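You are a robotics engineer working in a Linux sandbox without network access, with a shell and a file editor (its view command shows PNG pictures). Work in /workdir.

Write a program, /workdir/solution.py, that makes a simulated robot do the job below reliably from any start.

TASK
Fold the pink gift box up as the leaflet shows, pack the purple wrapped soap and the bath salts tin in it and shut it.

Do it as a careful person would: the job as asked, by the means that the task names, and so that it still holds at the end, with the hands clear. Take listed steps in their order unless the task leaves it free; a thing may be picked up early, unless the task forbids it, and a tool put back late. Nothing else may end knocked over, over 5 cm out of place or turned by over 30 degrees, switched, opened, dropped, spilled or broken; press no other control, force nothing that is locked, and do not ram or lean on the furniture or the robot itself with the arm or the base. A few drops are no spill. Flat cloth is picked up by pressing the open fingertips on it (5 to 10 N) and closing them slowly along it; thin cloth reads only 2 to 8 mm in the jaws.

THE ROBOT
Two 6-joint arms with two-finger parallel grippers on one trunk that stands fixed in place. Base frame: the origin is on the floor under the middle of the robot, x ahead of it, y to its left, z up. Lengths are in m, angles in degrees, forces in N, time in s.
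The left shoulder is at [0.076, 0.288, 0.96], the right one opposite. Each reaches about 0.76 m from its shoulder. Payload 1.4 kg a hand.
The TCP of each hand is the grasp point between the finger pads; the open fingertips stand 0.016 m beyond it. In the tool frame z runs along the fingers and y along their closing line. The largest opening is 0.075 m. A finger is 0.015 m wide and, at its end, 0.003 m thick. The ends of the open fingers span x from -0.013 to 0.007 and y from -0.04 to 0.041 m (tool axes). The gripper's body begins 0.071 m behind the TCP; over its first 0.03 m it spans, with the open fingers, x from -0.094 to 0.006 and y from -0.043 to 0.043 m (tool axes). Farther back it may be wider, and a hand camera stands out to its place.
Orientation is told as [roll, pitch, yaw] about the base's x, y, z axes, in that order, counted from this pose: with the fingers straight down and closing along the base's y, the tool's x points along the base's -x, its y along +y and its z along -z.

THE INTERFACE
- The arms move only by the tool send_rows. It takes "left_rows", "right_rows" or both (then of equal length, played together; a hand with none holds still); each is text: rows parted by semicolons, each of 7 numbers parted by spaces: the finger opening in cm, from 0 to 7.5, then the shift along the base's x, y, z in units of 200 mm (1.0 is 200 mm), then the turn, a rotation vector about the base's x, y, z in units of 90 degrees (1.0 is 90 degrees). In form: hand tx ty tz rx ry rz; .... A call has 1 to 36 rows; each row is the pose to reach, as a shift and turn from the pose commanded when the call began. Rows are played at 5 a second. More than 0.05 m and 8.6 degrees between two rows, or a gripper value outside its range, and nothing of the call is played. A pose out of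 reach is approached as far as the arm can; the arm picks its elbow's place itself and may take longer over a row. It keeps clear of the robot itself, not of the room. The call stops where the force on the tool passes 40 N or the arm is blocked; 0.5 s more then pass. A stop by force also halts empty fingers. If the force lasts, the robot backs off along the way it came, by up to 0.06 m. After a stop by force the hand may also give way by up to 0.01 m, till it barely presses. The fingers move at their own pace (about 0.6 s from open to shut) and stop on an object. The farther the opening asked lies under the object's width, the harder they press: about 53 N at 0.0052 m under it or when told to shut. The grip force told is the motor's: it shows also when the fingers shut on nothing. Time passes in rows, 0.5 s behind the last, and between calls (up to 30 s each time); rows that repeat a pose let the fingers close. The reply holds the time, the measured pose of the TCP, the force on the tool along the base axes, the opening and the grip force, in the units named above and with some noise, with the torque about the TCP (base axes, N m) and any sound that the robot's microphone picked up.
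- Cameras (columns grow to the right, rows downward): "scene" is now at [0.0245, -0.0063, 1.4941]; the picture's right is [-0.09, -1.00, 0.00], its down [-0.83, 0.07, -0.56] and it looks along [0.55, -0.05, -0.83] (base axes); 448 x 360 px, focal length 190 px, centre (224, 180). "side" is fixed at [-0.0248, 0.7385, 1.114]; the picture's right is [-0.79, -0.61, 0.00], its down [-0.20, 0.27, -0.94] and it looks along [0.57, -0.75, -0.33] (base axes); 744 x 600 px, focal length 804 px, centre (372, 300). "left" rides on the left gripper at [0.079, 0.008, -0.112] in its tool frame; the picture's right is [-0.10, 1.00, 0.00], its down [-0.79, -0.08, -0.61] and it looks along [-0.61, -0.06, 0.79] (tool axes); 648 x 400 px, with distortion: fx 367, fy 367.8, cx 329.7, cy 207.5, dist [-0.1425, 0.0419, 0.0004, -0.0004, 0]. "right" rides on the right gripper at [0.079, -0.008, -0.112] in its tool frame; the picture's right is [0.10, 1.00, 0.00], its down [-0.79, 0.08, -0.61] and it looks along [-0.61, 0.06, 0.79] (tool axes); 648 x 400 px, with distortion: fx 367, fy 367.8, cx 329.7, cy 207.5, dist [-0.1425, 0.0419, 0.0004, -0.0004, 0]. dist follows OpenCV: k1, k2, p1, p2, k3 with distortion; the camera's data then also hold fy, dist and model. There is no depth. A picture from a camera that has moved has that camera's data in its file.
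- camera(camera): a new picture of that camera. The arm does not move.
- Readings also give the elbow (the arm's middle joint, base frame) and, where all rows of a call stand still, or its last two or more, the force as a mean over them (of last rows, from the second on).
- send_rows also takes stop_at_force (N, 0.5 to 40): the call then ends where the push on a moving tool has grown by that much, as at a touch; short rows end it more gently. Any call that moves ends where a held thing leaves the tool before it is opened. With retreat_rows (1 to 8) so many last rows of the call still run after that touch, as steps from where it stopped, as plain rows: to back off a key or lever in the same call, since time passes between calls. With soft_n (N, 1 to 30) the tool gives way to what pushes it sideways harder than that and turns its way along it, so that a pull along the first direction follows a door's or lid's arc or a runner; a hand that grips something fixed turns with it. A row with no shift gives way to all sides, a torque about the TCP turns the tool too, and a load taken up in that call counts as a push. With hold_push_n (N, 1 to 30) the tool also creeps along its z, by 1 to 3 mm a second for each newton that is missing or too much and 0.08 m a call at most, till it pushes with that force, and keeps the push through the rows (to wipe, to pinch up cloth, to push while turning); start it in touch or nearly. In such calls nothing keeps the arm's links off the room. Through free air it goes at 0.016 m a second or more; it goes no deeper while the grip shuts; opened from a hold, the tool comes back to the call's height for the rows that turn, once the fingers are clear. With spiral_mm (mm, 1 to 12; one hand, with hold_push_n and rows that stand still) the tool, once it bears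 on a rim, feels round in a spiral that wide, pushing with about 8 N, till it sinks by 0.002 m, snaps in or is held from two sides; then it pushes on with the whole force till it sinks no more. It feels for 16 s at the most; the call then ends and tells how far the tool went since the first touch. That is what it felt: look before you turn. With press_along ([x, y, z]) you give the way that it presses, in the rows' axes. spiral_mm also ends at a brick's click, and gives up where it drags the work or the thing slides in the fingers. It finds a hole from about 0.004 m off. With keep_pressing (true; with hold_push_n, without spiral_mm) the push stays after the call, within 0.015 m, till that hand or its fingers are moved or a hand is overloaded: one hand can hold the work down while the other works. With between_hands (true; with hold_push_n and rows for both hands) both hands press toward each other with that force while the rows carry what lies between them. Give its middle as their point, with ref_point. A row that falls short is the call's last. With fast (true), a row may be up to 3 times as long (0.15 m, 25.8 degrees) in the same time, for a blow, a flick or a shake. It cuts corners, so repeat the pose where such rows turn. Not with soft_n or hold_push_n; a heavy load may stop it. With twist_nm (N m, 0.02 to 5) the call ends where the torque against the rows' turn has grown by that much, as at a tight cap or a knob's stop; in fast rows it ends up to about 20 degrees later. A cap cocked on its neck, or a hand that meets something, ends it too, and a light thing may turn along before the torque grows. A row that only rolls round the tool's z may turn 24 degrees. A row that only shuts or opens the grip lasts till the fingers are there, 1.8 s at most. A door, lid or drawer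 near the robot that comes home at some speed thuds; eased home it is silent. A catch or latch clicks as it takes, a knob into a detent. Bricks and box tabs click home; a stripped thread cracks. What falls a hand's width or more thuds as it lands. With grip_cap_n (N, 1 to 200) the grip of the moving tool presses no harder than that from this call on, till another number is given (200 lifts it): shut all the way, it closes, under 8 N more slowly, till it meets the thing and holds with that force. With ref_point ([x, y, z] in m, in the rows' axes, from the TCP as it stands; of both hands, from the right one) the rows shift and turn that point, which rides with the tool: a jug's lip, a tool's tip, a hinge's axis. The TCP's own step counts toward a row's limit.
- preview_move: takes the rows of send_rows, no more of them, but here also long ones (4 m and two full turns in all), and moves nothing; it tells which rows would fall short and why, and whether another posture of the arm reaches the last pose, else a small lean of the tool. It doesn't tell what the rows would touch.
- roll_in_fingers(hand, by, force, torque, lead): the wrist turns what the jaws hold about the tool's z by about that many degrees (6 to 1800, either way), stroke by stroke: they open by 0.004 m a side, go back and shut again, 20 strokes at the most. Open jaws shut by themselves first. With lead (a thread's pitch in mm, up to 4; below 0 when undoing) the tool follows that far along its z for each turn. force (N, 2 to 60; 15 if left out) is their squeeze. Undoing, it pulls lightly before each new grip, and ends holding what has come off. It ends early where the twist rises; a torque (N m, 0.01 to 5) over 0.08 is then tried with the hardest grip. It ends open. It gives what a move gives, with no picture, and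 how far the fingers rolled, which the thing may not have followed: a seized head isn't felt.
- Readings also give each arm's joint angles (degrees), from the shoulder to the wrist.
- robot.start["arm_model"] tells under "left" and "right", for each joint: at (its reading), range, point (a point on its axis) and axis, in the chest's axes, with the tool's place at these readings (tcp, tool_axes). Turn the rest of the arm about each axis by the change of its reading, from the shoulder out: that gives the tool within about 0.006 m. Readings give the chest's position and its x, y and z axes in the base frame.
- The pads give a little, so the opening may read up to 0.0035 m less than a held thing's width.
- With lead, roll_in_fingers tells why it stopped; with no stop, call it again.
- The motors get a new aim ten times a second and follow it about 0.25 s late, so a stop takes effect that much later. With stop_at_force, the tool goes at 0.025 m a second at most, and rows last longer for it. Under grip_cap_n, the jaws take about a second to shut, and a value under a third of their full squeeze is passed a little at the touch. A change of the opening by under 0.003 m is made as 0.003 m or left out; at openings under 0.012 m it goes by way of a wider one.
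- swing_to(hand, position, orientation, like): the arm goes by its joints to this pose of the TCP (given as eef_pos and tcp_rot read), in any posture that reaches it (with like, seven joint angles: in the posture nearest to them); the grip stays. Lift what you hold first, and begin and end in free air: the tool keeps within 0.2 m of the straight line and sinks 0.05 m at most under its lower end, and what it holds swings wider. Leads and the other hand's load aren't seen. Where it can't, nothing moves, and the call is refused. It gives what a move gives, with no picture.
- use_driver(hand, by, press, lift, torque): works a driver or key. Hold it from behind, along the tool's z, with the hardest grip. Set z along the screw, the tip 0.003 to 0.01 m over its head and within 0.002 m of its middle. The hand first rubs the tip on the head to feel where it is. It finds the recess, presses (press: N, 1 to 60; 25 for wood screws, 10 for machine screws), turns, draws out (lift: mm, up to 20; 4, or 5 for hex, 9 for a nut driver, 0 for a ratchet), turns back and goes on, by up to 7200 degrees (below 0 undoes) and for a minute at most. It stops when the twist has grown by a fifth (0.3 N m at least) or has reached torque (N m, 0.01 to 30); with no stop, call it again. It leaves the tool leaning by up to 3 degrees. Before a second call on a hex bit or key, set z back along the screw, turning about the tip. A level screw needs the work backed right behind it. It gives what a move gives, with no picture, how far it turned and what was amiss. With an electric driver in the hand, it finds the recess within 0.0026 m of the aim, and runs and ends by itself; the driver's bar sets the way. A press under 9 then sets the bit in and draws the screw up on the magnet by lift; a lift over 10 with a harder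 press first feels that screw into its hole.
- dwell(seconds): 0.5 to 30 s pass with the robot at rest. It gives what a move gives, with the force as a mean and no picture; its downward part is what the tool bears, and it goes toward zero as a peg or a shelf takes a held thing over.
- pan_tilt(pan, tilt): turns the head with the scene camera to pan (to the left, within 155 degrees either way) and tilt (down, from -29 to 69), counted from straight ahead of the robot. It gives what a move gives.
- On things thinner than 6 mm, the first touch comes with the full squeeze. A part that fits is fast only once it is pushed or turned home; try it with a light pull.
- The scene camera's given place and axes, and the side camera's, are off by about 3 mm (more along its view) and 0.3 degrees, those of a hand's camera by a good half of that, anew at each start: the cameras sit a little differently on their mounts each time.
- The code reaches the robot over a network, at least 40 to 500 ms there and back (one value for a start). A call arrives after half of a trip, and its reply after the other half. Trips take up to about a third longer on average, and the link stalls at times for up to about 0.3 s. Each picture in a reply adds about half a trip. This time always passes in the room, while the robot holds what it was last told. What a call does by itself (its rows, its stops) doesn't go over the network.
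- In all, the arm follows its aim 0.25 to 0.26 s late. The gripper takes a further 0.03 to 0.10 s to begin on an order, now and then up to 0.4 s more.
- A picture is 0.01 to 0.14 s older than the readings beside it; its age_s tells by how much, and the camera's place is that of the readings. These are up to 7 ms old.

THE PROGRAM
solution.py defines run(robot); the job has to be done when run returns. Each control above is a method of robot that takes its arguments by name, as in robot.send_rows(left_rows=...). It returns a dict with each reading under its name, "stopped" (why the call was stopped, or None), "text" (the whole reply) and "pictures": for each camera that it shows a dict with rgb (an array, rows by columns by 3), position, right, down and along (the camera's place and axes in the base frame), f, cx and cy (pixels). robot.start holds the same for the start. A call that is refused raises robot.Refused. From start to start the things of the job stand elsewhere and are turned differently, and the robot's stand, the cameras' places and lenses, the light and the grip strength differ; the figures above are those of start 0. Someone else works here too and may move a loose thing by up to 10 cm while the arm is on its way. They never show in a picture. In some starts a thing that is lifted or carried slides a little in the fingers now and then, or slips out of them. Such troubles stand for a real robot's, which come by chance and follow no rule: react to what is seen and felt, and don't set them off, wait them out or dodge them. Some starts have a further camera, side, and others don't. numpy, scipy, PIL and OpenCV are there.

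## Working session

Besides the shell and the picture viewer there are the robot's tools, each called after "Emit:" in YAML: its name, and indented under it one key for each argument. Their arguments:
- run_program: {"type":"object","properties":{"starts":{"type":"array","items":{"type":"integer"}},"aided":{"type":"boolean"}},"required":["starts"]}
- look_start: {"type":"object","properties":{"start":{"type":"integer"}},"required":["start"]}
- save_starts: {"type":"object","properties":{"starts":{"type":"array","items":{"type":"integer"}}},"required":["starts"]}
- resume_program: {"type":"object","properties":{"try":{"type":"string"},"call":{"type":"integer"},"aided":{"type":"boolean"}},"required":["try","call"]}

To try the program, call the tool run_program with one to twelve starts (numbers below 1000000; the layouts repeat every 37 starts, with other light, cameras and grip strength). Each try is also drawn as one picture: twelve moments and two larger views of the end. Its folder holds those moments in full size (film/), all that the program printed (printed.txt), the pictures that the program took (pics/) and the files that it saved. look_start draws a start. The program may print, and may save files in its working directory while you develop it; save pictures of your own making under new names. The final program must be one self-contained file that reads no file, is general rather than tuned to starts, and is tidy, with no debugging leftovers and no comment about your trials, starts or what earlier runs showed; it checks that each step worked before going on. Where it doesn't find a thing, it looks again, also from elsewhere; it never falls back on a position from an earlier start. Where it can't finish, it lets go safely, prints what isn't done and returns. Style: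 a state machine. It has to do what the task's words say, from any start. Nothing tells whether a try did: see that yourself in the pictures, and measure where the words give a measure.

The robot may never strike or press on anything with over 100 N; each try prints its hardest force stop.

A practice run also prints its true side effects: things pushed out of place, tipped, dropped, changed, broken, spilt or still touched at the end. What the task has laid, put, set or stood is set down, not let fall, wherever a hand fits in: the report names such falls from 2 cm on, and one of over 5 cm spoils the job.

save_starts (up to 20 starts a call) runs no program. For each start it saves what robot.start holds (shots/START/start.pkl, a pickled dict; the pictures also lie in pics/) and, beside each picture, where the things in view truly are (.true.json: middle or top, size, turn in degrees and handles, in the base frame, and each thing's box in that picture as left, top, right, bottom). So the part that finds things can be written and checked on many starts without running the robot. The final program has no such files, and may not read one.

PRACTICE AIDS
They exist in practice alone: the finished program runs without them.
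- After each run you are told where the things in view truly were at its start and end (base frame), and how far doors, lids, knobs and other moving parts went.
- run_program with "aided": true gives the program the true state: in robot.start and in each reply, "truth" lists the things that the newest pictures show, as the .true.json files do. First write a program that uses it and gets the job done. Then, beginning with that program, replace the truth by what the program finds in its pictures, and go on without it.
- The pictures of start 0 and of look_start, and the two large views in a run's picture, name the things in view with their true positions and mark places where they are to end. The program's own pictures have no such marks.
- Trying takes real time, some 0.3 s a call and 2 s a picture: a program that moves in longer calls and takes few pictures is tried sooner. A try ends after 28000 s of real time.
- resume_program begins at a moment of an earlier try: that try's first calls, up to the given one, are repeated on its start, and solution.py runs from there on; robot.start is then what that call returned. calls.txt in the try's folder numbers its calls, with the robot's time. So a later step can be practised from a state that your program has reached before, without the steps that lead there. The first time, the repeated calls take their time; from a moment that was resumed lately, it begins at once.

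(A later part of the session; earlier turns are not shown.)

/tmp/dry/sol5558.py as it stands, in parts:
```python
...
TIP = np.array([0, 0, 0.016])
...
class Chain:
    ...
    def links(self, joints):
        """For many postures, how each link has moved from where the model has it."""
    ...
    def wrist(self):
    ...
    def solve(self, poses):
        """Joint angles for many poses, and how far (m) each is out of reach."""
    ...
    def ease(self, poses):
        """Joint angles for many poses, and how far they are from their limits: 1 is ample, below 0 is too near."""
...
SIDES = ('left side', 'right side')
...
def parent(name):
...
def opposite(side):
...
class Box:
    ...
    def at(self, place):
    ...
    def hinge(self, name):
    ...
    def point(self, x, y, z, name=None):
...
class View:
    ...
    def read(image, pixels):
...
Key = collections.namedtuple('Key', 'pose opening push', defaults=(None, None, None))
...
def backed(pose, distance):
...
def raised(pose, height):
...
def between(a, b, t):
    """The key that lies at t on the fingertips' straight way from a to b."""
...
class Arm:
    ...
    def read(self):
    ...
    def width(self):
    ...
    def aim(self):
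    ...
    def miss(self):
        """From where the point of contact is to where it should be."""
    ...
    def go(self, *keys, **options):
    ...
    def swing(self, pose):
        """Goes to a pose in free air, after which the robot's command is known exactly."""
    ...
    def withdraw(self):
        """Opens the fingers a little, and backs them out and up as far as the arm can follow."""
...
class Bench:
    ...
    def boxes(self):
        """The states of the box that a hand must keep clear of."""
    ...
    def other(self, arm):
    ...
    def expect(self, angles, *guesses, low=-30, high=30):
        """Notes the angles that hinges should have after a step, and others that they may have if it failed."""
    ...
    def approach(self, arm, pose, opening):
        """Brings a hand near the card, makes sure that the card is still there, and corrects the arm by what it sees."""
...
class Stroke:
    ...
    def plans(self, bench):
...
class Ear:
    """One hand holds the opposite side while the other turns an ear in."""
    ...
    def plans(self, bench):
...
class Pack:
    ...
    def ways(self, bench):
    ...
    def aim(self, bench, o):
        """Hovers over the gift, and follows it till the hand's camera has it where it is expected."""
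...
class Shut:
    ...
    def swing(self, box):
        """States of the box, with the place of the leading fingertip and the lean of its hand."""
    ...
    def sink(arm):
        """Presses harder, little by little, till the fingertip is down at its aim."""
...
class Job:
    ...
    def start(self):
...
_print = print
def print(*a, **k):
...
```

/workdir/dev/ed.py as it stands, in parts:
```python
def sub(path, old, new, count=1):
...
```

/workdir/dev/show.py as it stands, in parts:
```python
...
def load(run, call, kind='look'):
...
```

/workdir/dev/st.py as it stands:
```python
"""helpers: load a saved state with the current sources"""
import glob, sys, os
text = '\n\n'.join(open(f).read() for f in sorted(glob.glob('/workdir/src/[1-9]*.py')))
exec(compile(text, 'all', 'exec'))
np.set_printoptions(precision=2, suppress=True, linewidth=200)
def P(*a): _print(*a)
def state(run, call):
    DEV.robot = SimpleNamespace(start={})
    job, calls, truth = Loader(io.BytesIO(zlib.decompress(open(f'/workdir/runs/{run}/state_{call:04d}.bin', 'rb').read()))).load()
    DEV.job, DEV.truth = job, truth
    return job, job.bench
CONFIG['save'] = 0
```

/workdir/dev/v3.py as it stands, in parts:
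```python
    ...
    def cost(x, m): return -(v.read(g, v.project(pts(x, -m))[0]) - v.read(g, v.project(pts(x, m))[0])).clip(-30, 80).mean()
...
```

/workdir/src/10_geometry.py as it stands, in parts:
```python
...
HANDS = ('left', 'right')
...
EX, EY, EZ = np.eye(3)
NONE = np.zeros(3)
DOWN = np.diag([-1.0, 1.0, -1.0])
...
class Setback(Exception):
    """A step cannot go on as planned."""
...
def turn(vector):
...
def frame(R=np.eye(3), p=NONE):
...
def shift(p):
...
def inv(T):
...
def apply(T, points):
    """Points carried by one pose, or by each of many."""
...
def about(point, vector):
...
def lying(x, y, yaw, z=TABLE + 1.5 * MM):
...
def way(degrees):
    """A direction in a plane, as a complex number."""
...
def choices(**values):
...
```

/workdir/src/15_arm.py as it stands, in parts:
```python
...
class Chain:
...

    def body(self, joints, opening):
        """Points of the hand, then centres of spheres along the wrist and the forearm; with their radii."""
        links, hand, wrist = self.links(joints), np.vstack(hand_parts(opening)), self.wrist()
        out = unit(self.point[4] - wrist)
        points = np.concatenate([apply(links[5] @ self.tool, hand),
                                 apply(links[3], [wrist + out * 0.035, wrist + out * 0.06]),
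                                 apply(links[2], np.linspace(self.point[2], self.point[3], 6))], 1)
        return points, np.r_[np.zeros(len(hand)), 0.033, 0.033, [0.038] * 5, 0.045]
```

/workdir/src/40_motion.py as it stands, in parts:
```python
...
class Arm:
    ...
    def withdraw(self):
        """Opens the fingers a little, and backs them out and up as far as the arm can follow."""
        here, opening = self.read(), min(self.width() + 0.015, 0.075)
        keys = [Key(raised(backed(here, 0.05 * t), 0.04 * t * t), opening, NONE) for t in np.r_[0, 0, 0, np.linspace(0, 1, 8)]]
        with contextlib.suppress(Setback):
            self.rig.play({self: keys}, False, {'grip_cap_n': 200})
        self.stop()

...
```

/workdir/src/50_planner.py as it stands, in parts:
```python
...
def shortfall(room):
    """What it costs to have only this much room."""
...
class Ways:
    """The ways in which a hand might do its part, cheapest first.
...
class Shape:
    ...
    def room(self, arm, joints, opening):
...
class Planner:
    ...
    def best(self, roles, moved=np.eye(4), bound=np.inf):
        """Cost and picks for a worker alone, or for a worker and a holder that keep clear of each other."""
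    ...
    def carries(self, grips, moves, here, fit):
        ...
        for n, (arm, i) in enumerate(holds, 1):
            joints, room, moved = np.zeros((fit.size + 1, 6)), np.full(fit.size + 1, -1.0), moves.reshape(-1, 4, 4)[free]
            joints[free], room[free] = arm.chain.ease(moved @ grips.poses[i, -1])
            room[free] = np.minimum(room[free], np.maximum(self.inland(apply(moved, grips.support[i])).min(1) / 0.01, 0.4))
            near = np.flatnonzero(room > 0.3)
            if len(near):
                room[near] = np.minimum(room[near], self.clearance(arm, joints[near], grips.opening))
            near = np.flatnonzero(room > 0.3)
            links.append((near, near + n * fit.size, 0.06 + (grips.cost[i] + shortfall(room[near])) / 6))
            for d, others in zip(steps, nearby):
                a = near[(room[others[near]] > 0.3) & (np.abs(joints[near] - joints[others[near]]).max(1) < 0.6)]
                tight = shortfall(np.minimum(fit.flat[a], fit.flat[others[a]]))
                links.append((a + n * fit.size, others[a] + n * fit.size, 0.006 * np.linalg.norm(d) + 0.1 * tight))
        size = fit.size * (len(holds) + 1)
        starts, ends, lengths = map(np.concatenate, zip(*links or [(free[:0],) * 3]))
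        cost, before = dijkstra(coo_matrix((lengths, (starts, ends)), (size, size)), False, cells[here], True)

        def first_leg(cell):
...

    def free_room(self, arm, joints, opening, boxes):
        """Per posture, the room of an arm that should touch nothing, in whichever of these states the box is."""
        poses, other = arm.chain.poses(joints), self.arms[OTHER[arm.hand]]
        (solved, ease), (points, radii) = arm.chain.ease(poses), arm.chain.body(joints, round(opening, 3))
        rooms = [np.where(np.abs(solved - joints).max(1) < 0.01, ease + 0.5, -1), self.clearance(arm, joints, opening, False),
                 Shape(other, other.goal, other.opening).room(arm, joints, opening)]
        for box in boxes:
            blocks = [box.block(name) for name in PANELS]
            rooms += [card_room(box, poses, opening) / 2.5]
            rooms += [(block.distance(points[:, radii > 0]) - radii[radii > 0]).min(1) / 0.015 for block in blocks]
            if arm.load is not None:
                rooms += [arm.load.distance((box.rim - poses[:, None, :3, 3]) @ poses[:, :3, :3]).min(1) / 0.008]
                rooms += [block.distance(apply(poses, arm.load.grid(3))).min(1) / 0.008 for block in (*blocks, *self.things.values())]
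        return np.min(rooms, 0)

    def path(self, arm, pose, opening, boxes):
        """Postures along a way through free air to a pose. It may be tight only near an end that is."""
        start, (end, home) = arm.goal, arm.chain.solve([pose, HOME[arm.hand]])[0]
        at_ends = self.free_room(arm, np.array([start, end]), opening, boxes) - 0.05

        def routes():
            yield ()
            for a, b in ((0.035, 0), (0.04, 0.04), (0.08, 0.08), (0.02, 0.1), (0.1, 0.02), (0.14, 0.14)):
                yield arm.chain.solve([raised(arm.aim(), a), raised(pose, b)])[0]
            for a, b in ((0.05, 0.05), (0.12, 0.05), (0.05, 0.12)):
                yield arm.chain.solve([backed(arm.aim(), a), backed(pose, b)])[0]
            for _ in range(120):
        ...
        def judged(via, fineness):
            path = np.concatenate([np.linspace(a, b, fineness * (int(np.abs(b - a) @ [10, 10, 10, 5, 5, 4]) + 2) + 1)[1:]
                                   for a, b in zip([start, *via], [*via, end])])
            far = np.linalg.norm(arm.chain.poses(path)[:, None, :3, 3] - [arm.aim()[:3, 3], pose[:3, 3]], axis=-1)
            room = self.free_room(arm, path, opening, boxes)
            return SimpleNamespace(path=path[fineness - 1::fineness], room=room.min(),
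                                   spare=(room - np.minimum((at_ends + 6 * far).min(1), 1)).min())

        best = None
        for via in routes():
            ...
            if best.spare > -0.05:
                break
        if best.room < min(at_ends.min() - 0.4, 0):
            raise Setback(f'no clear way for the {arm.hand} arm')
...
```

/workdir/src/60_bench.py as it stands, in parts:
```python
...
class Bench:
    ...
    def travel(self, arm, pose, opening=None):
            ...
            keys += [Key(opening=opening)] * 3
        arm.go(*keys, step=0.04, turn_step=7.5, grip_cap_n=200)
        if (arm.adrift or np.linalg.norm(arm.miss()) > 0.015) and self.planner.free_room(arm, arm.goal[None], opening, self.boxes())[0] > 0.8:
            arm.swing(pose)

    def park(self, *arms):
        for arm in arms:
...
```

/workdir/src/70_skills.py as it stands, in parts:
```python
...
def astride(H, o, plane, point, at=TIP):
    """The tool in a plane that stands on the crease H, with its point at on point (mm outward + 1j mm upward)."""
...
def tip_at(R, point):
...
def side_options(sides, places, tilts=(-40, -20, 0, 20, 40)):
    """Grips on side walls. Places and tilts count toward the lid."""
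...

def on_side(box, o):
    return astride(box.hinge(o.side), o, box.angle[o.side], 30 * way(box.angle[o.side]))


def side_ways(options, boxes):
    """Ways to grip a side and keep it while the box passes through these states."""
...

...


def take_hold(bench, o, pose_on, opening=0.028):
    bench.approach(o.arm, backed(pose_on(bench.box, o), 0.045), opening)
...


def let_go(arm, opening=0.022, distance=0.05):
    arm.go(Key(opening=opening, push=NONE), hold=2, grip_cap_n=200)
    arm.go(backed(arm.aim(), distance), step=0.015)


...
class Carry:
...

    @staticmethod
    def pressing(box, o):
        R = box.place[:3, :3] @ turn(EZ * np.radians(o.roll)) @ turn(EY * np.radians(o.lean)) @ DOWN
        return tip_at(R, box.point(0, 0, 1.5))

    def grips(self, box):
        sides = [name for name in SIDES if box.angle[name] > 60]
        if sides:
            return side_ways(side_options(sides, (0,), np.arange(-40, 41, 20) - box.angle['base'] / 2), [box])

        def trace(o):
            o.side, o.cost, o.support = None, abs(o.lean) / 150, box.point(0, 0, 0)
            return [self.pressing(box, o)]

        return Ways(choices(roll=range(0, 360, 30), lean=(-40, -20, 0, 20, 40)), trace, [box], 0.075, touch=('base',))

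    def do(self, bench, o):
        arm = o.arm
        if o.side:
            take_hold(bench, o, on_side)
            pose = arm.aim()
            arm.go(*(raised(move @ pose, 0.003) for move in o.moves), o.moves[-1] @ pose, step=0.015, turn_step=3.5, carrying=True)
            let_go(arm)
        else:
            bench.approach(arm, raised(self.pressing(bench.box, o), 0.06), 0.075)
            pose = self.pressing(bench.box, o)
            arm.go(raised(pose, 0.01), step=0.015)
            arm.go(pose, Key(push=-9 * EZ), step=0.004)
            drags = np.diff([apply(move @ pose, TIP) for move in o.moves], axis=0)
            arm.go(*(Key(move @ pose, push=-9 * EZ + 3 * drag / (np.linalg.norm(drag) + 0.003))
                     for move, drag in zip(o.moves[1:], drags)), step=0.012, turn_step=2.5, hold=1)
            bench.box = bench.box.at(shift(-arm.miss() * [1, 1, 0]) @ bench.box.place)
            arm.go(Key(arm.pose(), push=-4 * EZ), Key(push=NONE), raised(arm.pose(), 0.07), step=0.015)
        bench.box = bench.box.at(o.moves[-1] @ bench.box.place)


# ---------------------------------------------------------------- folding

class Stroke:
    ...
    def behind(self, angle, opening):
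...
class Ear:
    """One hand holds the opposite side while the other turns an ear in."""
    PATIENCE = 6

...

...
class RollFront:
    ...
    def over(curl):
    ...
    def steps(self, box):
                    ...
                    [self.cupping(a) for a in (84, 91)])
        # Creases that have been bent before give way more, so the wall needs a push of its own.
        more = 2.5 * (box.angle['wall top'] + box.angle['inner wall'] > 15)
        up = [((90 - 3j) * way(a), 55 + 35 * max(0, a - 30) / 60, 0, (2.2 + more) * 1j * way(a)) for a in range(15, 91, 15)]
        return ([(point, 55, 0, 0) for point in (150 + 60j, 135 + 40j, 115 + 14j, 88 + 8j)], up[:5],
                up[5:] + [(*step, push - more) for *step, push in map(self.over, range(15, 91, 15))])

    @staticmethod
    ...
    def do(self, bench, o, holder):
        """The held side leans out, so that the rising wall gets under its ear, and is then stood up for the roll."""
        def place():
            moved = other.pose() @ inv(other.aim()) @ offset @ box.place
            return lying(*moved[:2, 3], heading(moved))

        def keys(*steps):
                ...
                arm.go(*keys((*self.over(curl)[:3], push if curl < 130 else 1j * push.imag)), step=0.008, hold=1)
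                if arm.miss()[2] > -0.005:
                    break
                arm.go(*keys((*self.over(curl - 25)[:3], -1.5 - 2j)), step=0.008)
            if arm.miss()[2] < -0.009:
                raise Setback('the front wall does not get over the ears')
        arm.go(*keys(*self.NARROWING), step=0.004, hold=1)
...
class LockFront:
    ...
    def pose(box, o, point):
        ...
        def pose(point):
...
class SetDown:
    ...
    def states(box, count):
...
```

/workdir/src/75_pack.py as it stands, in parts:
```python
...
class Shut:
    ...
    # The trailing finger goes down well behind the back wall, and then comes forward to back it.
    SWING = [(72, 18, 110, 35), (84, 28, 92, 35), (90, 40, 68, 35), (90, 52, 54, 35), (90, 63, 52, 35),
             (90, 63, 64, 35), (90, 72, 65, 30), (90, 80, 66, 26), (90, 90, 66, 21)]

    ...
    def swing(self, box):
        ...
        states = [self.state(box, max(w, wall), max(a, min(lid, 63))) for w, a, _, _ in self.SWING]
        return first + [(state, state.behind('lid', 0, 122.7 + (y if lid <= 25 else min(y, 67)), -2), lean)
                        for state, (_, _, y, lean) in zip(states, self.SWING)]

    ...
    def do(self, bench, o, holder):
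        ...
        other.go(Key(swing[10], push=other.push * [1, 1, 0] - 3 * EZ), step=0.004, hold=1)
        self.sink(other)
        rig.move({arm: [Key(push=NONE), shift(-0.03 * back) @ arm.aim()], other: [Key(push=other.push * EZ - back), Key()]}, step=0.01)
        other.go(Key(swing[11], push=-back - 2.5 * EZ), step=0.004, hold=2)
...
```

```bash
cd /workdir; export OMP_NUM_THREADS=1 OPENBLAS_NUM_THREADS=1; cat > /tmp/a.py <<'E'
exec(open('/workdir/dev/st.py').read())
for run,call in (('101_start18',221),('101_start6',264)):
    job,b=state(run,call); pl=b.planner
    sk=Ear('left back ear',156); roles=sk.plans(b)[0]
    m=lying(.42,.062,2)@inv(b.box.place); arm=pl.arms['right']; ways=roles[1]
    _print(b.box.place, arm.chain.point[0],arm.nominal.point[0], pl.arms['left'].nominal.point[0])
    for o,poses,c in zip(ways.options,m@ways.poses,ways.cost):
        j,e=arm.chain.ease(poses)
        if o.flip==1 and o.tilt==-40: _print(o.flip,o.tilt,o.y,round(c,2),e,np.degrees(j[-1]).round(),poses[-1][:3,3])
E
timeout 560 python3 /tmp/a.py; python3 - <<'E'
import pickle,glob
for k in list(range(0,37)):
    for f in glob.glob(f'/workdir/shots/{k}/start.pkl'):
        s=pickle.load(open(f,'rb')); print(k,s['chest position'],end='; ')
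E
```

```text
[[-0.93 -0.37  0.    0.41]
 [ 0.37 -0.93  0.    0.19]
 [ 0.    0.    1.    0.72]
 [ 0.    0.    0.    1.  ]] [ 0.06 -0.3   0.92] [ 0.06 -0.3   0.92] [0.06 0.3  0.92]
1 -40.0 20.0 0.22 [-3.3 -3.4] [ 32.  87.  14.  67.  51. -51.] [0.51 0.07 0.76]
1 -40.0 0.0 0.22 [-2.64 -2.62] [ 30.  87.  14.  68.  50. -53.] [0.51 0.05 0.76]
1 -40.0 -25.0 0.23 [-1.9  -1.74] [ 28.  87.  14.  70.  50. -56.] [0.51 0.03 0.76]
[[ 1.   -0.05  0.    0.42]
 [ 0.05  1.    0.    0.06]
 [ 0.    0.    1.    0.72]
 [ 0.    0.    0.    1.  ]] [ 0.05 -0.29  0.92] [ 0.06 -0.3   0.92] [0.06 0.3  0.92]
1 -40.0 20.0 0.22 [1.22 0.39] [ 32.  81.  26.  58.  53. -46.] [0.51 0.07 0.76]
1 -40.0 0.0 0.22 [1.97 1.57] [ 30.  75.  38.  54.  53. -48.] [0.51 0.05 0.76]
1 -40.0 -25.0 0.23 [2.62 2.42] [ 28.  71.  46.  51.  52. -51.] [0.51 0.03 0.76]
0 [-0.0001, -0.0, 0.96]; 1 [-0.0, 0.0001, 0.9601]; 2 [-0.0001, -0.0, 0.9599]; 3 [0.0001, 0.0001, 0.96]; 4 [-0.0001, 0.0001, 0.9599]; 5 [0.0, -0.0001, 0.9599]; 6 [0.0, 0.0001, 0.9598]; 7 [-0.0002, 0.0001, 0.96]; 8 [-0.0001, 0.0001, 0.9601]; 9 [-0.0001, 0.0, 0.9599]; 10 [-0.0001, 0.0, 0.9599]; 11 [-0.0001, -0.0, 0.9601]; 12 [-0.0001, -0.0001, 0.9601]; 13 [0.0, -0.0002, 0.9599]; 14 [-0.0003, 0.0002, 0.9598]; 15 [-0.0, 0.0, 0.9601]; 16 [0.0001, 0.0001, 0.9601]; 17 [-0.0001, -0.0, 0.9599]; 18 [0.0, -0.0, 0.9599]; 19 [0.0, -0.0002, 0.9599]; 20 [0.0, -0.0001, 0.9602]; 21 [-0.0001, -0.0001, 0.96]; 22 [0.0, 0.0001, 0.9602]; 23 [-0.0001, 0.0, 0.9599]; 24 [0.0, -0.0, 0.96]; 25 [-0.0, 0.0001, 0.9599]; 26 [-0.0001, 0.0001, 0.9599]; 27 [-0.0001, -0.0002, 0.96]; 28 [-0.0001, 0.0, 0.96]; 29 [-0.0002, -0.0, 0.9601]; 30 [-0.0, 0.0001, 0.9602]; 31 [0.0, 0.0, 0.96]; 32 [0.0002, -0.0002, 0.96]; 33 [-0.0001, 0.0, 0.9601]; 34 [-0.0, -0.0, 0.9602]; 35 [0.0001, -0.0001, 0.9599]; 36 [-0.0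, 0.0001, 0.96]; 
```

```bash
cd /workdir; export OMP_NUM_THREADS=1 OPENBLAS_NUM_THREADS=1; cat > /tmp/a.py <<'E'
exec(open('/workdir/dev/st.py').read())
np.set_printoptions(precision=1, suppress=True, linewidth=200)
for run,call in (('101_start18',221),('101_start6',264),('101_start4',271),('101_start16',207)):
    job,b=state(run,call)
    for h in HANDS:
        a=b.arms[h]
        for ch in (a.nominal,a.chain):
            p=ch.point; _print(run[4:],h[0],np.linalg.norm(np.diff(np.r_[p[:4],[ch.wrist()]],axis=0),axis=1)*1000,apply(inv(ch.tool),ch.wrist())*1000,p[1]*1000,np.degrees(ch.zero),np.degrees(ch.solve([frame(DOWN,(0.5,0.05,0.77))])[0][0]))
E
timeout 560 python3 /tmp/a.py; grep " cal " runs/101_start18/out.txt | cut -c1-200 | tail -4
```

```text
start18 l [ 45.5 264.  252.2  73.9] [ -44.     0.  -166.4] [ 77.6 290.5 959.9] [28.3 10.6 91.7 77.4 90.4 28.1] [27.3 84.5 13.8 81.7 90.  27.3]
start18 l [ 45.5 264.  252.2  73.9] [ -44.     0.  -166.4] [ 76.5 283.4 957. ] [28.  10.6 91.4 77.3 88.2 33.3] [26.5 84.7 13.5 81.9 87.3 31.8]
start18 r [ 45.5 264.  252.2  74. ] [ -43.9   -0.1 -166.2] [  79.  -293.7  959.9] [18.2 16.9 95.6 67.3 89.6 18.1] [35.9 85.  13.8 81.2 90.  35.9]
start18 r [ 45.5 264.  252.2  74. ] [ -43.9   -0.1 -166.2] [  75.1 -294.2  958.3] [18.6 16.3 95.6 67.9 90.8 18.3] [36.1 84.7 13.8 81.9 90.6 35.8]
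start6 l [ 45.6 264.  252.3  74. ] [ -44.     0.1 -166.3] [ 78.9 293.4 959.8] [19.4 18.1 89.2 72.3 89.4 19.3] [27.3 84.5 13.7 81.7 90.  27.3]
start6 l [ 45.6 264.  252.3  74. ] [ -44.     0.1 -166.3] [ 97.3 294.8 955.9] [19.5 17.6 88.6 69.3 89.5 17.1] [28.3 76.8 27.8 71.8 89.4 26.1]
start6 r [ 45.5 264.  252.3  74. ] [ -44.     0.1 -166.3] [  77.2 -310.2  959.8] [-30.9   5.3 101.1  73.4  90.5 -30.6] [35.9 85.  13.8 81.2 90.  35.9]
start6 r [ 45.5 264.  252.3  74. ] [ -44.     0.1 -166.3] [  70.6 -304.9  962.1] [-31.5   4.  101.4  77.2  91.2 -25.2] [34.7 84.8 14.  84.8 89.9 40.5]
start4 l [ 45.5 264.  252.3  74. ] [ -44.     0.  -166.3] [ 77.3 290.3 959.9] [29.4 13.4 81.3 85.3 90.5 29.2] [27.3 84.5 13.8 81.7 90.  27.3]
start4 l [ 45.5 264.  252.3  74. ] [ -44.     0.  -166.3] [ 68.3 290.2 957.9] [29.5 13.  81.1 88.1 90.5 28.8] [27.2 84.7 13.6 84.7 89.8 26.5]
start4 r [ 45.5 264.  252.2  73.9] [ -43.9    0.  -166.4] [  76.  -311.8  959.9] [-36.5   5.1  92.8  81.6  90.6 -36.3] [35.9 85.  13.7 81.2 90.  35.9]
start4 r [ 45.5 264.  252.2  73.9] [ -43.9    0.  -166.4] [  70.5 -309.   956.7] [-36.4   4.8  92.1  83.8  91.4 -32.2] [35.5 85.1 13.  83.7 90.  39.5]
start16 l [ 45.5 264.  252.2  73.9] [ -44.     0.1 -166.4] [ 79.3 294.4 960.1] [16.6 22.4 88.  69.3 90.4 16.6] [27.3 84.5 13.7 81.7 90.  27.3]
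start16 l [ 45.5 264.  252.2  73.9] [ -44.     0.1 -166.4] [ 71.2 299.7 958.7] [16.8 22.2 87.3 71.4 91.4 14.9] [27.6 84.9 13.1 83.9 90.6 25.8]
start16 r [ 45.5 264.  252.2  74. ] [ -44.     0.  -166.3] [  79.5 -295.2  960.1] [13.5 25.9 83.1 71.  89.6 13.4] [35.9 85.  13.8 81.2 90.  35.9]
start16 r [ 45.5 264.  252.2  74. ] [ -44.     0.  -166.3] [  67.6 -288.9  950.8] [13.  25.6 82.8 72.5 88.4 13.2] [34.5 85.1 13.5 83.6 87.7 34.6]
[132 t407 c47]   cal right [-0.5  0.6 -0.  -0.6 -1.2 -0.3] moved -2,-1,0 [-0.2 -0.5 -0.1] misfit [0.9 0.8 0.2 1.  0.6]
[134 t413 c47]   cal right [-0.5  0.7  0.  -0.6 -1.1 -0.3] moved -1,0,1 [-0.1 -0.6 -0.1] misfit [1.  0.7 0.3 0.9 0.8 0.8]
[136 t416 c47]   cal right [-0.3  0.7 -0.1 -0.6 -1.1 -0.1] moved -1,-1,0 [-0.2 -0.7 -0. ] misfit [1.1 0.7 0.3 1.  0.7 0.9 0.9]
[138 t420 c48]   cal right [-0.4  0.6 -0.  -0.5 -1.2 -0.1] moved -1,-1,0 [-0.2 -0.7 -0. ] misfit [1.  0.7 0.3 0.9 0.7 0.9 1.  0.6]
```

```bash
cd /workdir; cat dev/build.py; sed -n 1,133p src/10_geometry.py | grep -n "^def \|^class \|^[A-Z_]* =" ; cat dev/ed.py; grep -n "let_go" src/*.py | cut -c1-110
```

```text
"""build.py [final] [key=value ...] [state=run/state_N.bin]"""
import sys, glob, base64, ast
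final = 'final' in sys.argv[1:]
text = '\n\n'.join(open(f).read().strip('\n') + '\n' for f in sorted(glob.glob('/workdir/src/[1-8]*.py')))
if not final:
    cfg, extra = {}, ''
    for a in sys.argv[1:]:
        k, v = a.split('=', 1)
        if k == 'state':
            r, n = v.split(':'); v = base64.b64encode(open(glob.glob(f'/workdir/runs/{r}*/state_{int(n):04d}.bin')[0], 'rb').read()).decode()
        elif k == 'until': v = v.split(',')
        elif k == 'extra': extra = open(f'/workdir/dev/{v}.py').read()
        elif k != "patch": v = eval(v)
        cfg[k] = v
    text += open('/workdir/src/90_dev.py').read().replace('#CONFIG#', f'CONFIG = {cfg!r}') + extra
compile(text, 'solution.py', 'exec'); open('/workdir/solution.py', 'w').write(text); print(len(text.splitlines()), 'lines')
24:HANDS = ('left', 'right')
25:OTHER = {'left': 'right', 'right': 'left'}
27:NONE = np.zeros(3)
28:DOWN = np.diag([-1.0, 1.0, -1.0])
29:TABLE = 0.72
30:MM = 0.001
33:class Setback(Exception):
39:def unit(v):
43:def turn(vector):
47:def rotvec(R):
51:def frame(R=np.eye(3), p=NONE):
57:def shift(p):
61:def inv(T):
65:def apply(T, points):
73:def about(point, vector):
78:def gap(A, B):
83:def square(axes):
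88:def from_rpy(angles):
92:def to_rpy(R):
96:def lying(x, y, yaw, z=TABLE + 1.5 * MM):
100:def heading(T):
104:def wrapped(degrees):
108:def way(degrees):
113:def choices(**values):
117:class Block:
def sub(path, old, new, count=1):
    path = path if '/' in path else __import__('glob').glob(f'/workdir/src/{path}*')[0]
    s = open(path).read()
    assert s.count(old) >= 1, (path, old)
    open(path, 'w').write(s.replace(old, new, count))
src/70_skills.py:66:def let_go(arm, opening=0.022, distance=0.05):
src/70_skills.py:106:            let_go(arm)
src/70_skills.py:293:        let_go(o.arm, 0.02)
src/70_skills.py:294:        let_go(holder.arm)
src/70_skills.py:411:        let_go(arm, 0.03, 0.085)
src/70_skills.py:412:        let_go(other)
src/70_skills.py:523:        let_go(o.arm)
```

```bash
cd /workdir; cat src/10_geometry.py | sed -n 1,133p; sed -n 1,75p src/20_card.py
```

```text
"""Folds the pink gift box as its leaflet shows, packs the soap and the tin in it and shuts it.

The box is tracked as a tree of hinged panels that is fitted to the hand cameras' pictures. The same
pictures calibrate the arms. A state machine works on the first goal of the leaflet that the tracked
box does not meet, and looks again after every step.

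Base-frame lengths are in m. Places on the card are in mm, and hinge angles are in degrees.
"""
import collections
import contextlib
import copy
import functools
import itertools
import re
from types import SimpleNamespace

import cv2
import numpy as np
from scipy.optimize import least_squares
from scipy.sparse import coo_matrix
from scipy.sparse.csgraph import dijkstra
from scipy.spatial.transform import Rotation

HANDS = ('left', 'right')
OTHER = {'left': 'right', 'right': 'left'}
EX, EY, EZ = np.eye(3)
NONE = np.zeros(3)
DOWN = np.diag([-1.0, 1.0, -1.0])
TABLE = 0.72
MM = 0.001


class Setback(Exception):
    """A step cannot go on as planned."""


# ---------------------------------------------------------------- geometry

def unit(v):
    return np.asarray(v, float) / np.linalg.norm(v)


def turn(vector):
    return cv2.Rodrigues(np.asarray(vector, float))[0]


def rotvec(R):
    return Rotation.from_matrix(R).as_rotvec()


def frame(R=np.eye(3), p=NONE):
    T = np.eye(4)
    T[:3, :3], T[:3, 3] = R, p
    return T


def shift(p):
    return frame(p=p)


def inv(T):
    return frame(T[:3, :3].T, -T[:3, :3].T @ T[:3, 3])


def apply(T, points):
    """Points carried by one pose, or by each of many."""
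    points = np.asarray(points, float)
    if T.ndim == 2:
        return points @ T[:3, :3].T + T[:3, 3]
    return points @ np.swapaxes(T[:, :3, :3], 1, 2) + T[:, None, :3, 3]


def about(point, vector):
    R = turn(vector)
    return frame(R, point - R @ point)


def gap(A, B):
    """Shift and turn that take the pose B to A."""
    return np.r_[A[:3, 3] - B[:3, 3], rotvec(A[:3, :3] @ B[:3, :3].T)]


def square(axes):
    u, _, vt = np.linalg.svd(np.array(axes, float).T)
    return u @ vt


def from_rpy(angles):
    return Rotation.from_euler('xyz', angles, degrees=True).as_matrix() @ DOWN


def to_rpy(R):
    return Rotation.from_matrix(R @ DOWN).as_euler('xyz', degrees=True)


def lying(x, y, yaw, z=TABLE + 1.5 * MM):
    return frame(turn(EZ * np.radians(yaw)), (x, y, z))


def heading(T):
    return np.degrees(np.arctan2(T[1, 0], T[0, 0]))


def wrapped(degrees):
    return (degrees + 180) % 360 - 180


def way(degrees):
    """A direction in a plane, as a complex number."""
    return np.exp(1j * np.radians(degrees))


def choices(**values):
    return [SimpleNamespace(**dict(zip(values, v))) for v in itertools.product(*values.values())]


class Block:
    """A cuboid obstacle."""

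    def __init__(self, pose, low, high):
        low, high = np.array(low, float), np.array(high, float)
        self.pose, self.half = pose @ shift((low + high) / 2), (high - low) / 2
        self.into = inv(self.pose)

    def distance(self, points):
        d = np.abs(apply(self.into, points)) - self.half
        return np.linalg.norm(np.maximum(d, 0), axis=-1) + np.minimum(d.max(-1), 0)

    def grid(self, count=2):
        return apply(self.pose, np.array(list(itertools.product(np.linspace(-1, 1, count), repeat=3))) * self.half)


# ---------------------------------------------------------------- the card

def mirrored(points):
    return [(-x, y) for x, y in reversed(points)]


def both_halves(points):
    return points + mirrored(points)


def layout():
    """Per panel: parent, a point of its crease, the way out from there and its outline, in the flat blank.

    The origin is the middle of the base; the lid lies toward +y. The base and the back wall both turn
    on their common crease, which always rests on the table.
    """
    panels = {
        'base': (None, (0, 71.5), (0, -1), both_halves([(81.5, -71.5), (81.5, 71.5)])),
        'front wall': ('base', (0, -71.5), (0, -1), both_halves([(81.5, -122.6), (81.5, -71.5)])),
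        'wall top': ('front wall', (0, -122.6), (0, -1), both_halves([(78, -129.3), (78.5, -122.6)])),
        'inner wall': ('wall top', (0, -129.3), (0, -1), both_halves([(76, -178.5), (78, -129.3)])),
        'back wall': (None, (0, 71.5), (0, 1), both_halves([(81, 71.5), (81, 122.7)])),
        'lid': ('back wall', (0, 122.7), (0, 1), both_halves([(77.1, 122.7), (77.1, 255.6)])),
        'flap': ('lid', (0, 255.6), (0, 1), both_halves([(72, 255.6), (61, 298)]))}
    for name, sign in (('right', 1), ('left', -1)):
        own, side = list if sign > 0 else mirrored, name + ' side'
        panels[side] = ('base', (81.5 * sign, 0), (sign, 0),
                        own([(81.5, -68.2), (132.7, -68.2), (132.7, 68.2), (81.5, 68.2)]))
        panels[name + ' front ear'] = (side, (107.8 * sign, -68.2), (0, -1), own(
            [(84.3, -68.2), (84.3, -126.5), (121, -126.5), (131.3, -106.5), (131.3, -68.2)]))
        panels[name + ' back ear'] = (side, (107.8 * sign, 68.2), (0, 1), own(
            [(131.3, 68.2), (131.3, 106), (121, 126.5), (84.3, 126.5), (84.3, 68.2)]))
        panels[name + ' wing'] = ('lid', (77.1 * sign, 205), (sign, 0), own(
            [(77.1, 128.5), (86, 131), (100, 144), (120.5, 176), (120.5, 233), (77.1, 248)]))
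    return panels


LAYOUT = layout()
PANELS = list(LAYOUT)
SIDES = ('left side', 'right side')
FRONT_EARS = ('left front ear', 'right front ear')
BACK_EARS = ('left back ear', 'right back ear')
FRONT = ('front wall', 'wall top', 'inner wall')
WINGS = ('left wing', 'right wing')
HALF_CARD = 1.5


def parent(name):
    return LAYOUT[name][0]


def opposite(side):
    return SIDES[1 - SIDES.index(side)]


def family(name):
    """A panel and all that hang on it."""
    return {name}.union(*(family(k) for k in PANELS if parent(k) == name))


def crease(name):
    """Frame of a crease in the flat blank: x outward, y along the crease, z up."""
    _, point, out, _ = LAYOUT[name]
    out = np.r_[out, 0.0]
    return frame(np.array([out, np.cross(EZ, out), EZ]).T, np.r_[point, 0] * MM)


def bend(degrees):
    return frame(turn(-EY * np.radians(degrees)))


CREASES = {name: crease(name) for name in PANELS}
CARRIES = np.array([[k in family(j) for j in PANELS] for k in PANELS])
```

```bash
cd /workdir; python3 - <<'E'
exec(open('/workdir/dev/ed.py').read())
# --- retreat
sub('15','''    def body(self, joints, opening):''','''    def way_out(self, pose, distance):
        """Where the tool can back off to from a pose, as straight as the joints allow. Each finger stays in its plane."""
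        options = choices(slant=np.radians((0, 20, -20, 40, -40)), lean=np.radians((0, 12, -12, 24, -24)))
        poses = np.array([pose @ shift(distance * (np.tan(o.slant) * EX - EZ)) @ about(TIP, o.lean * EY) for o in options])
        return poses[np.argmax(np.minimum(self.ease(poses)[1], 0.3) - [0.3 * (abs(o.slant) + abs(o.lean)) for o in options])]

    def body(self, joints, opening):''')
sub('40','''        here, opening = self.read(), min(self.width() + 0.015, 0.075)
        keys = [Key(raised(backed(here, 0.05 * t), 0.04 * t * t), opening, NONE) for t in np.r_[0, 0, 0, np.linspace(0, 1, 8)]]
''','''        out, opening = self.nominal.way_out(self.read(), 0.05), min(self.width() + 0.015, 0.075)
        here, out, up = (Key(pose, opening, NONE) for pose in (self.read(), out, self.nominal.way_out(raised(out, 0.04), 0)))
        keys = [here] * 4 + [between(a, b, t) for a, b in ((here, out), (out, up)) for t in np.linspace(0.2, 1, 5)]
''')
sub('70','''    arm.go(backed(arm.aim(), distance), step=0.015)
''','''    arm.go(arm.chain.way_out(arm.aim(), distance), step=0.015)
''')
# --- paths
sub('50','''    def free_room(self, arm, joints, opening, boxes):
        """Per posture, the room of an arm that should touch nothing, in whichever of these states the box is."""
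''','''    def free_room(self, arm, joints, opening, boxes):
        return self.rooms(arm, joints, opening, boxes).min(0)

    def rooms(self, arm, joints, opening, boxes):
        """Per posture, the room that an arm has to its limits, the furniture, the other arm and the box in any of these states."""
''')
sub('50','''        return np.min(rooms, 0)

    def path(self, arm, pose, opening, boxes):
        """Postures along a way through free air to a pose. It may be tight only near an end that is."""''','''        return np.array([*rooms[:3], np.min(rooms[3:], 0)])

    def path(self, arm, pose, opening, boxes):
        """Postures along a way through free air to a pose. It may be tight only near an end that is tight in the same way."""''')
sub('50','''at_ends = self.free_room(arm, np.array([start, end]), opening, boxes) - 0.05''','''at_ends = self.rooms(arm, np.array([start, end]), opening, boxes) - 0.05''')
sub('50','''            room = self.free_room(arm, path, opening, boxes)
            return SimpleNamespace(path=path[fineness - 1::fineness], room=room.min(),
                                   spare=(room - np.minimum((at_ends + 6 * far).min(1), 1)).min())
''','''            rooms = self.rooms(arm, path, opening, boxes)
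            return SimpleNamespace(path=path[fineness - 1::fineness], rooms=rooms.min(1),
                                   spare=(rooms - np.minimum((at_ends[:, None] + 6 * far).min(-1), 1)).min())
''')
sub('50','''        if best.room < min(at_ends.min() - 0.4, 0):''','''        if np.any(best.rooms < np.minimum(at_ends.min(1) - 0.4, 0)):''')
sub('60','''        arm.go(*keys, step=0.04, turn_step=7.5, grip_cap_n=200)
''','''        arm.go(*keys, step=0.04, turn_step=7.5, grip_cap_n=200)
        if opening < 0.001 and arm.width() > 0.0015:
            arm.withdraw()
            raise Setback('the fingers have caught on something')
''')
# --- carries
sub('50','''            links.append((near, near + n * fit.size, 0.06 + (grips.cost[i] + shortfall(room[near])) / 6))
''','''            cramped = np.clip(0.3 - arm.chain.ease(moves.reshape(-1, 4, 4)[near] @ grips.poses[i, 0])[1], 0, 3)
            links.append((near, near + n * fit.size, 0.06 + 0.3 * cramped + (grips.cost[i] + shortfall(room[near])) / 6))
''')
sub('10','''def heading(T):''','''def levelled(T):
    return lying(*T[:2, 3], heading(T))


def heading(T):''')
s=open('src/70_skills.py').read()
a=s.index('def on_side(box, o):'); b=s.index('def take_hold(')
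s=s[:a]+'''def flat_options(places, cost=0.0):
    """Holds with both fingertips on card that lies on the table, at these places along the box."""
    options = choices(side=[None], roll=range(0, 360, 30), lean=(-40, -20, 0, 20, 40), y=places)
    for o in options:
        o.cost = cost + abs(o.lean) / 150
    return options


def on_side(box, o):
    return astride(box.hinge(o.side), o, box.angle[o.side], 30 * way(box.angle[o.side]))


def on_flat(box, o):
    R = box.place[:3, :3] @ turn(EZ * np.radians(o.roll)) @ turn(EY * np.radians(o.lean)) @ DOWN
    return tip_at(R, box.point(0, o.y, 1.5))


def hold_ways(options, boxes, opening=0.026):
    """Ways to take hold of the box, to keep it while it passes through these states, and to let go."""
    def trace(o):
        poses = [(on_side if o.side else on_flat)(box, o) for box in boxes]
        o.support = apply(poses[0], TIP)
        return [backed(pose, 0.045) if o.side else raised(pose, 0.06) for pose in (poses[0], poses[-1])] + poses

    return Ways(options, trace, [boxes[0], boxes[-1], *boxes], opening, touch=(*SIDES, 'base', 'lid'))


def press_on(bench, o, opening, force):
    bench.approach(o.arm, raised(on_flat(bench.box, o), 0.06), opening)
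    o.arm.go(raised(on_flat(bench.box, o), 0.01), step=0.015)
    o.arm.go(on_flat(bench.box, o), Key(push=-force * EZ), step=0.004)


'''+s[b:]
a=s.index('''    @staticmethod
    def pressing(box, o):'''); b=s.index('# ---------------------------------------------------------------- folding')
s=s[:a]+'''    @staticmethod
    def grips(box):
        sides = [name for name in SIDES if box.angle[name] > 60]
        if sides:
            return hold_ways(side_options(sides, (0,), np.arange(-40, 41, 20) - box.angle['base'] / 2), [box])
        return hold_ways(flat_options((0,)), [box], 0.075)

    @staticmethod
    @contextlib.contextmanager
    def following(bench, arm):
        """Takes it that the box goes with the hand, however far that gets."""
        held = inv(arm.pose()) @ bench.box.place
        try:
            yield arm.aim()
        finally:
            bench.box = bench.box.at(levelled(arm.pose() @ held))

    def do(self, bench, o):
        arm = o.arm
        if o.side:
            take_hold(bench, o, on_side)
            with self.following(bench, arm) as pose:
                arm.go(*(raised(move @ pose, 0.003) for move in o.moves), o.moves[-1] @ pose, step=0.015, turn_step=3.5, carrying=True)
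            let_go(arm)
        else:
            press_on(bench, o, 0.075, 9)
            with self.following(bench, arm) as pose:
                drags = np.diff([apply(move @ pose, TIP) for move in o.moves], axis=0)
                arm.go(*(Key(move @ pose, push=-9 * EZ + 3 * drag / (np.linalg.norm(drag) + 0.003))
                         for move, drag in zip(o.moves[1:], drags)), step=0.012, turn_step=2.5, hold=1)
            arm.go(Key(arm.pose(), push=-4 * EZ), Key(push=NONE), raised(arm.pose(), 0.07), step=0.015)


'''+s[b:]
s=s.replace('side_ways(','hold_ways(')
open('src/70_skills.py','w').write(s)
sub('70','''    """One hand holds the opposite side while the other turns an ear in."""''','''    """One hand holds the opposite side, or else pins the card, while the other turns an ear in."""''')
sub('70','''        return [[worker, hold_ways(side_options([opposite(parent(self.name))], (-25, 0, 20)), [box])]]

    def do(self, bench, o, holder):
        take_hold(bench, holder, on_side)
''','''        holds = side_options([opposite(parent(self.name))], (-25, 0, 20)) + flat_options((0, 200), 0.45)
        return [[worker, hold_ways(holds, [box])]]

    def do(self, bench, o, holder):
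        if holder.side:
            take_hold(bench, holder, on_side)
        else:
            press_on(bench, holder, 0.028, 12)
''')
# --- roll
sub('70','''        def place():
            moved = other.pose() @ inv(other.aim()) @ offset @ box.place
            return lying(*moved[:2, 3], heading(moved))
''','''        def place():
            return levelled(other.pose() @ inv(other.aim()) @ offset @ box.place)
''')
sub('70','''        # Creases that have been bent before give way more, so the wall needs a push of its own.
        more = 2.5 * (box.angle['wall top'] + box.angle['inner wall'] > 15)
        up = [((90 - 3j) * way(a), 55 + 35 * max(0, a - 30) / 60, 0, (2.2 + more) * 1j * way(a)) for a in range(15, 91, 15)]
        return ([(point, 55, 0, 0) for point in (150 + 60j, 135 + 40j, 115 + 14j, 88 + 8j)], up[:5],
                up[5:] + [(*step, push - more) for *step, push in map(self.over, range(15, 91, 15))])
''','''        curl = max(box.angle['wall top'] + box.angle['inner wall'], 0)
        spot = 51.1 + 6.7 * way(curl / 2) + (32.2 - 3j) * way(curl)
        up = [(spot * way(a), 55 + 35 * max(0, a - 30) / 60, 0, 2.2j * way(a + curl)) for a in range(15, 91, 15)]
        return ([(point, 55, 0, 0) for point in (150 + 60j, 135 + 40j, 115 + 14j, 88 + 8j)], up[:5],
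                up[5:] + [self.over(a) for a in np.linspace(curl + 15, 90, 6)])
''')
sub('70','''                if arm.miss()[2] > -0.005:
                    break
                arm.go(*keys((*self.over(curl - 25)[:3], -1.5 - 2j)), step=0.008)
            if arm.miss()[2] < -0.009:
''','''                short = -arm.miss()[2]
                if short < 0.005:
                    break
                arm.go(*keys((*self.over(curl - 25)[:3], -1.5 - 2j)), step=0.008)
            if short > 0.009:
''')
# --- shut
sub('75','''(90, 52, 54, 35), (90, 63, 52, 35),
             (90, 63, 64, 35), (90, 72, 65, 30), (90, 80, 66, 26), (90, 90, 66, 21)]''','''(90, 53, 54, 35), (90, 66, 52, 35),
             (90, 66, 63, 35), (90, 73, 65, 30), (90, 80, 66, 26), (90, 90, 66, 21)]''')
sub('75','''        return first + [(state, state.behind('lid', 0, 122.7 + (y if lid <= 25 else min(y, 67)), -2), lean)
                        for state, (_, _, y, lean) in zip(states, self.SWING)]''','''        places = np.array([y for _, _, y, _ in self.SWING])
        if lid > 25:
            # A lid that has been bent before does not take the back wall along, so the trailing finger has to.
            places = np.minimum(places, 67) + 5 * (np.arange(len(places)) == 5)
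        return first + [(state, state.behind('lid', 0, 122.7 + y, -2), row[3]) for state, y, row in zip(states, places, self.SWING)]''')
sub('75','''        self.sink(other)
        rig.move(''','''        if other.miss()[2] < -0.008:
            bench.expect({'back wall': 52, 'lid': 45, 'flap': 60}, low=-20, high=20)
            other.go(Key(swing[8], push=NONE), step=0.008)
            arm.go(Key(push=NONE), shift(-0.04 * back) @ arm.aim(), step=0.01)
            other.go(*swing[7::-1], step=0.015)
            raise Setback('the flap does not go in')
        self.sink(other)
        rig.move(''')
E
grep -n "Carry()" src/*.py dev/*.py | cut -c1-140; sed -n 1,200p dev/dry2.py | head -90
```

```text
src/80_job.py:113:            wish, self.leg = bench.planner.station(bench.box, wishes, Carry().grips(bench.box), min(best.cost, 6) + best.w
src/80_job.py:134:        Carry().do(self.bench, self.leg)
"""Dry run: perfect robot, perfect eyes. dry2.py layouts..."""
import sys, os, glob, pickle, json
text = '\n\n'.join(open(f).read().strip('\n') + '\n' for f in sorted(glob.glob('/workdir/src/[1-9]*.py'))).replace('#CONFIG#', "CONFIG = dict(pics=0, save=0, moves=0)")
os.makedirs('/tmp/dry', exist_ok=True); open('/tmp/dry/sol%d.py' % os.getpid(), 'w').write(text)
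exec(compile(text, '/tmp/dry/sol%d.py' % os.getpid(), 'exec'))
LAY = pickle.load(open('/workdir/dev/layouts.pkl', 'rb'))
class Fake:
    class Refused(Exception): pass
    def __init__(s, start):
        s.start = dict(start); s.st = {k: v for k, v in start.items() if k not in ('pictures',)}; s.pics = start['pictures']
        s.T = {h: frame(from_rpy(start[h + '_tcp_rot']), start[h + '_eef_pos']) for h in HANDS}; s.rows = 0; s.held = 0
    def put(s, h, T):
        s.T[h] = T; s.st[h + '_eef_pos'] = T[:3, 3].tolist(); s.st[h + '_tcp_rot'] = to_rpy(T[:3, :3]).tolist()
    def reply(s, t=0): s.st['time'] += t + 0.8; return {**s.st, 'stopped': None, 'text': 'heard: click' if isinstance(DEV.job and DEV.job.skill, LockFront) and t == 0.6000000000000001 * 0 + s.mark else ''}
    mark = -1
    def send_rows(s, left_rows=None, right_rows=None, **k):
        for h, rows in (('left', left_rows), ('right', right_rows)):
            if not rows: continue
            A = s.T[h]; n = len(rows.split(';')); assert n <= 36
            for r in rows.split(';'):
                v = np.array(r.split(), float); T = frame(turn(v[4:] * np.pi / 2) @ A[:3, :3], A[:3, 3] + v[1:4] * 0.2); d = gap(T, s.T[h])
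                assert np.linalg.norm(d[:3]) <= 0.05 and np.degrees(np.linalg.norm(d[3:])) <= 8.6 and 0 <= v[0] <= 7.5, ('row', h, d, v)
                s.put(h, T); s.st[h + '_grip_width'] = v[0] / 100; s.rows += 1
                if k.get('grip_cap_n') in (15, 40) and isinstance(DEV.job.skill, Pack): s.held = DEV.job.skill.gift.size[1]
                if k.get('grip_cap_n') == 200: s.held = 0
                if k.get('grip_cap_n') == 10 and isinstance(DEV.job.skill, Stroke) and DEV.job.bench.box.angle[DEV.job.skill.name] < 25: v[0] += 0.7 + (DEV.job.bench.box.angle[DEV.job.skill.name] > 20) * 1.4
                s.st[h + '_grip_width'] = max(s.held, v[0] / 100)
        return s.reply(n * 0.2)
    def swing_to(s, hand, position, orientation, **k): s.put(hand, frame(from_rpy(orientation), position)); return s.reply(2)
    def dwell(s, seconds): return s.reply(seconds)
    def pan_tilt(s, **k): return s.reply()
def survey(b, pan):
    t = L['truth']['pink gift box']; g = [L['truth'].get(x.name) for x in b.gifts]
    tray = L['tray'] if K not in (1, 21) else lying(*(np.array(g[0]['centre'][:2]) + g[1]['centre'][:2]) / 2, g[0]['yaw'] + 90, TABLE)
    b.planner, b.box = Planner(b.rig, L['table'], L['leaflet'] if K != 26 else L['table'] @ shift((0.38, 0, 0)), tray), b.box.at(lying(*t['centre'][:2], t['yaw']))
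def look(b):
    if isinstance(DEV.job.skill, LockFront): b.rig.clicks = 2
    if 'noisy' in sys.argv and DEV.calls > 3:
        p, old = b.box.place, getattr(DEV, 'old', b.box.place); flat = max(b.box.angle[s] for s in SIDES) < 60
        xy = p[:2, 3] + (old[:2, 3] - p[:2, 3]) * RNG.uniform(0, 0.4) * flat + RNG.normal(0, 0.003, 2)
        b.box = b.box.at(lying(*xy, heading(p) + RNG.normal(0, 1.5)))
        b.box = b.box.bent({n: b.box.angle[n] + RNG.normal(-2, 3) for n in b.unsure if n not in FRONT and b.box.angle[n] > 5 and not isinstance(DEV.job.skill, Shut)})
    DEV.old = b.box.place
    b.adopt(b.box); b.unsure, b.guesses = {}, []; P('SEEN', est_box(b.box))
    plans = [v for a in b.arms.values() if a.calibrated for v in b.viewpoints(a, b.box.rim.mean(0), count=10)]
    if not plans: P('NO VIEW')
    else: b.take(min(plans, key=lambda v: v.distance))
def calibrate(b, arm): arm.calibrated = arm.chain
def gfind(g, views, near, reach):
    if g.place is not None: return g.place
    if g.name in TRUE: return TRUE[g.name]
    t = L['truth'][g.name]; return lying(*t['centre'][:2], t['yaw'], TABLE + 0.003 + g.size[2])
_find = Bench.find
def find(b, g):
    if g.place is not None: TRUE[g.name] = g.place
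    if isinstance(DEV.job.skill, Pull) and b.hunted: TRUE[g.name] = shift(-unit(g.place[:3, 3] * [1, 1, 0]) * 0.05) @ g.place
    _find(b, g)
def picture(arm): return Bench.view_from(arm, arm.goal)
Bench.survey, Bench.look, Bench.calibrate, Bench.glance, Gift.find, Arm.picture, Bench.find = survey, look, calibrate, lambda b, a: None, gfind, picture, find
NOTE = lambda *a: None
Arm.miss = lambda a: NONE
Stroke.felt = lambda s, box, o: (-1.6, o.behind - 0.01 * (DEV.calls % 2))
_print = lambda *a, **k: __builtins__.print(*a, **k) if 'file' in k else None
for K in map(int, [a for a in sys.argv[1:] if a.isdigit()]):
    L = LAY[K]; os.makedirs(f'/tmp/dry/{K}', exist_ok=True); os.chdir(f'/tmp/dry/{K}'); DEV.out = None; DEV.calls = 0; DEV.job = None; TRUE = {}; RNG = np.random.default_rng(K + int(os.environ.get('SEED', 0)))
    f = Fake(pickle.load(open(f'/workdir/shots/{K}/start.pkl', 'rb')))
    if 'prof' in sys.argv:
        import cProfile, pstats; cProfile.run('run(f)', '/tmp/dry/prof'); pstats.Stats('/tmp/dry/prof').sort_stats('cumtime').print_stats(35)
    else: run(f)
    lines = open('out.txt').read().splitlines()
    __builtins__.print(K, f"edge {L['table'][0, 3]:.2f} yaw {L['truth']['pink gift box']['yaw']:.0f}", lines[-1].split(']')[0][:40], 'carries', sum('CARRY' in l for l in lines), 'works', sum('WORK' in l for l in lines),
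                       [l.split('PRINT ')[1][:60] for l in lines if 'PRINT' in l][-4:], 'CRASH' * any('CRASH' in l for l in lines), flush=True)
```

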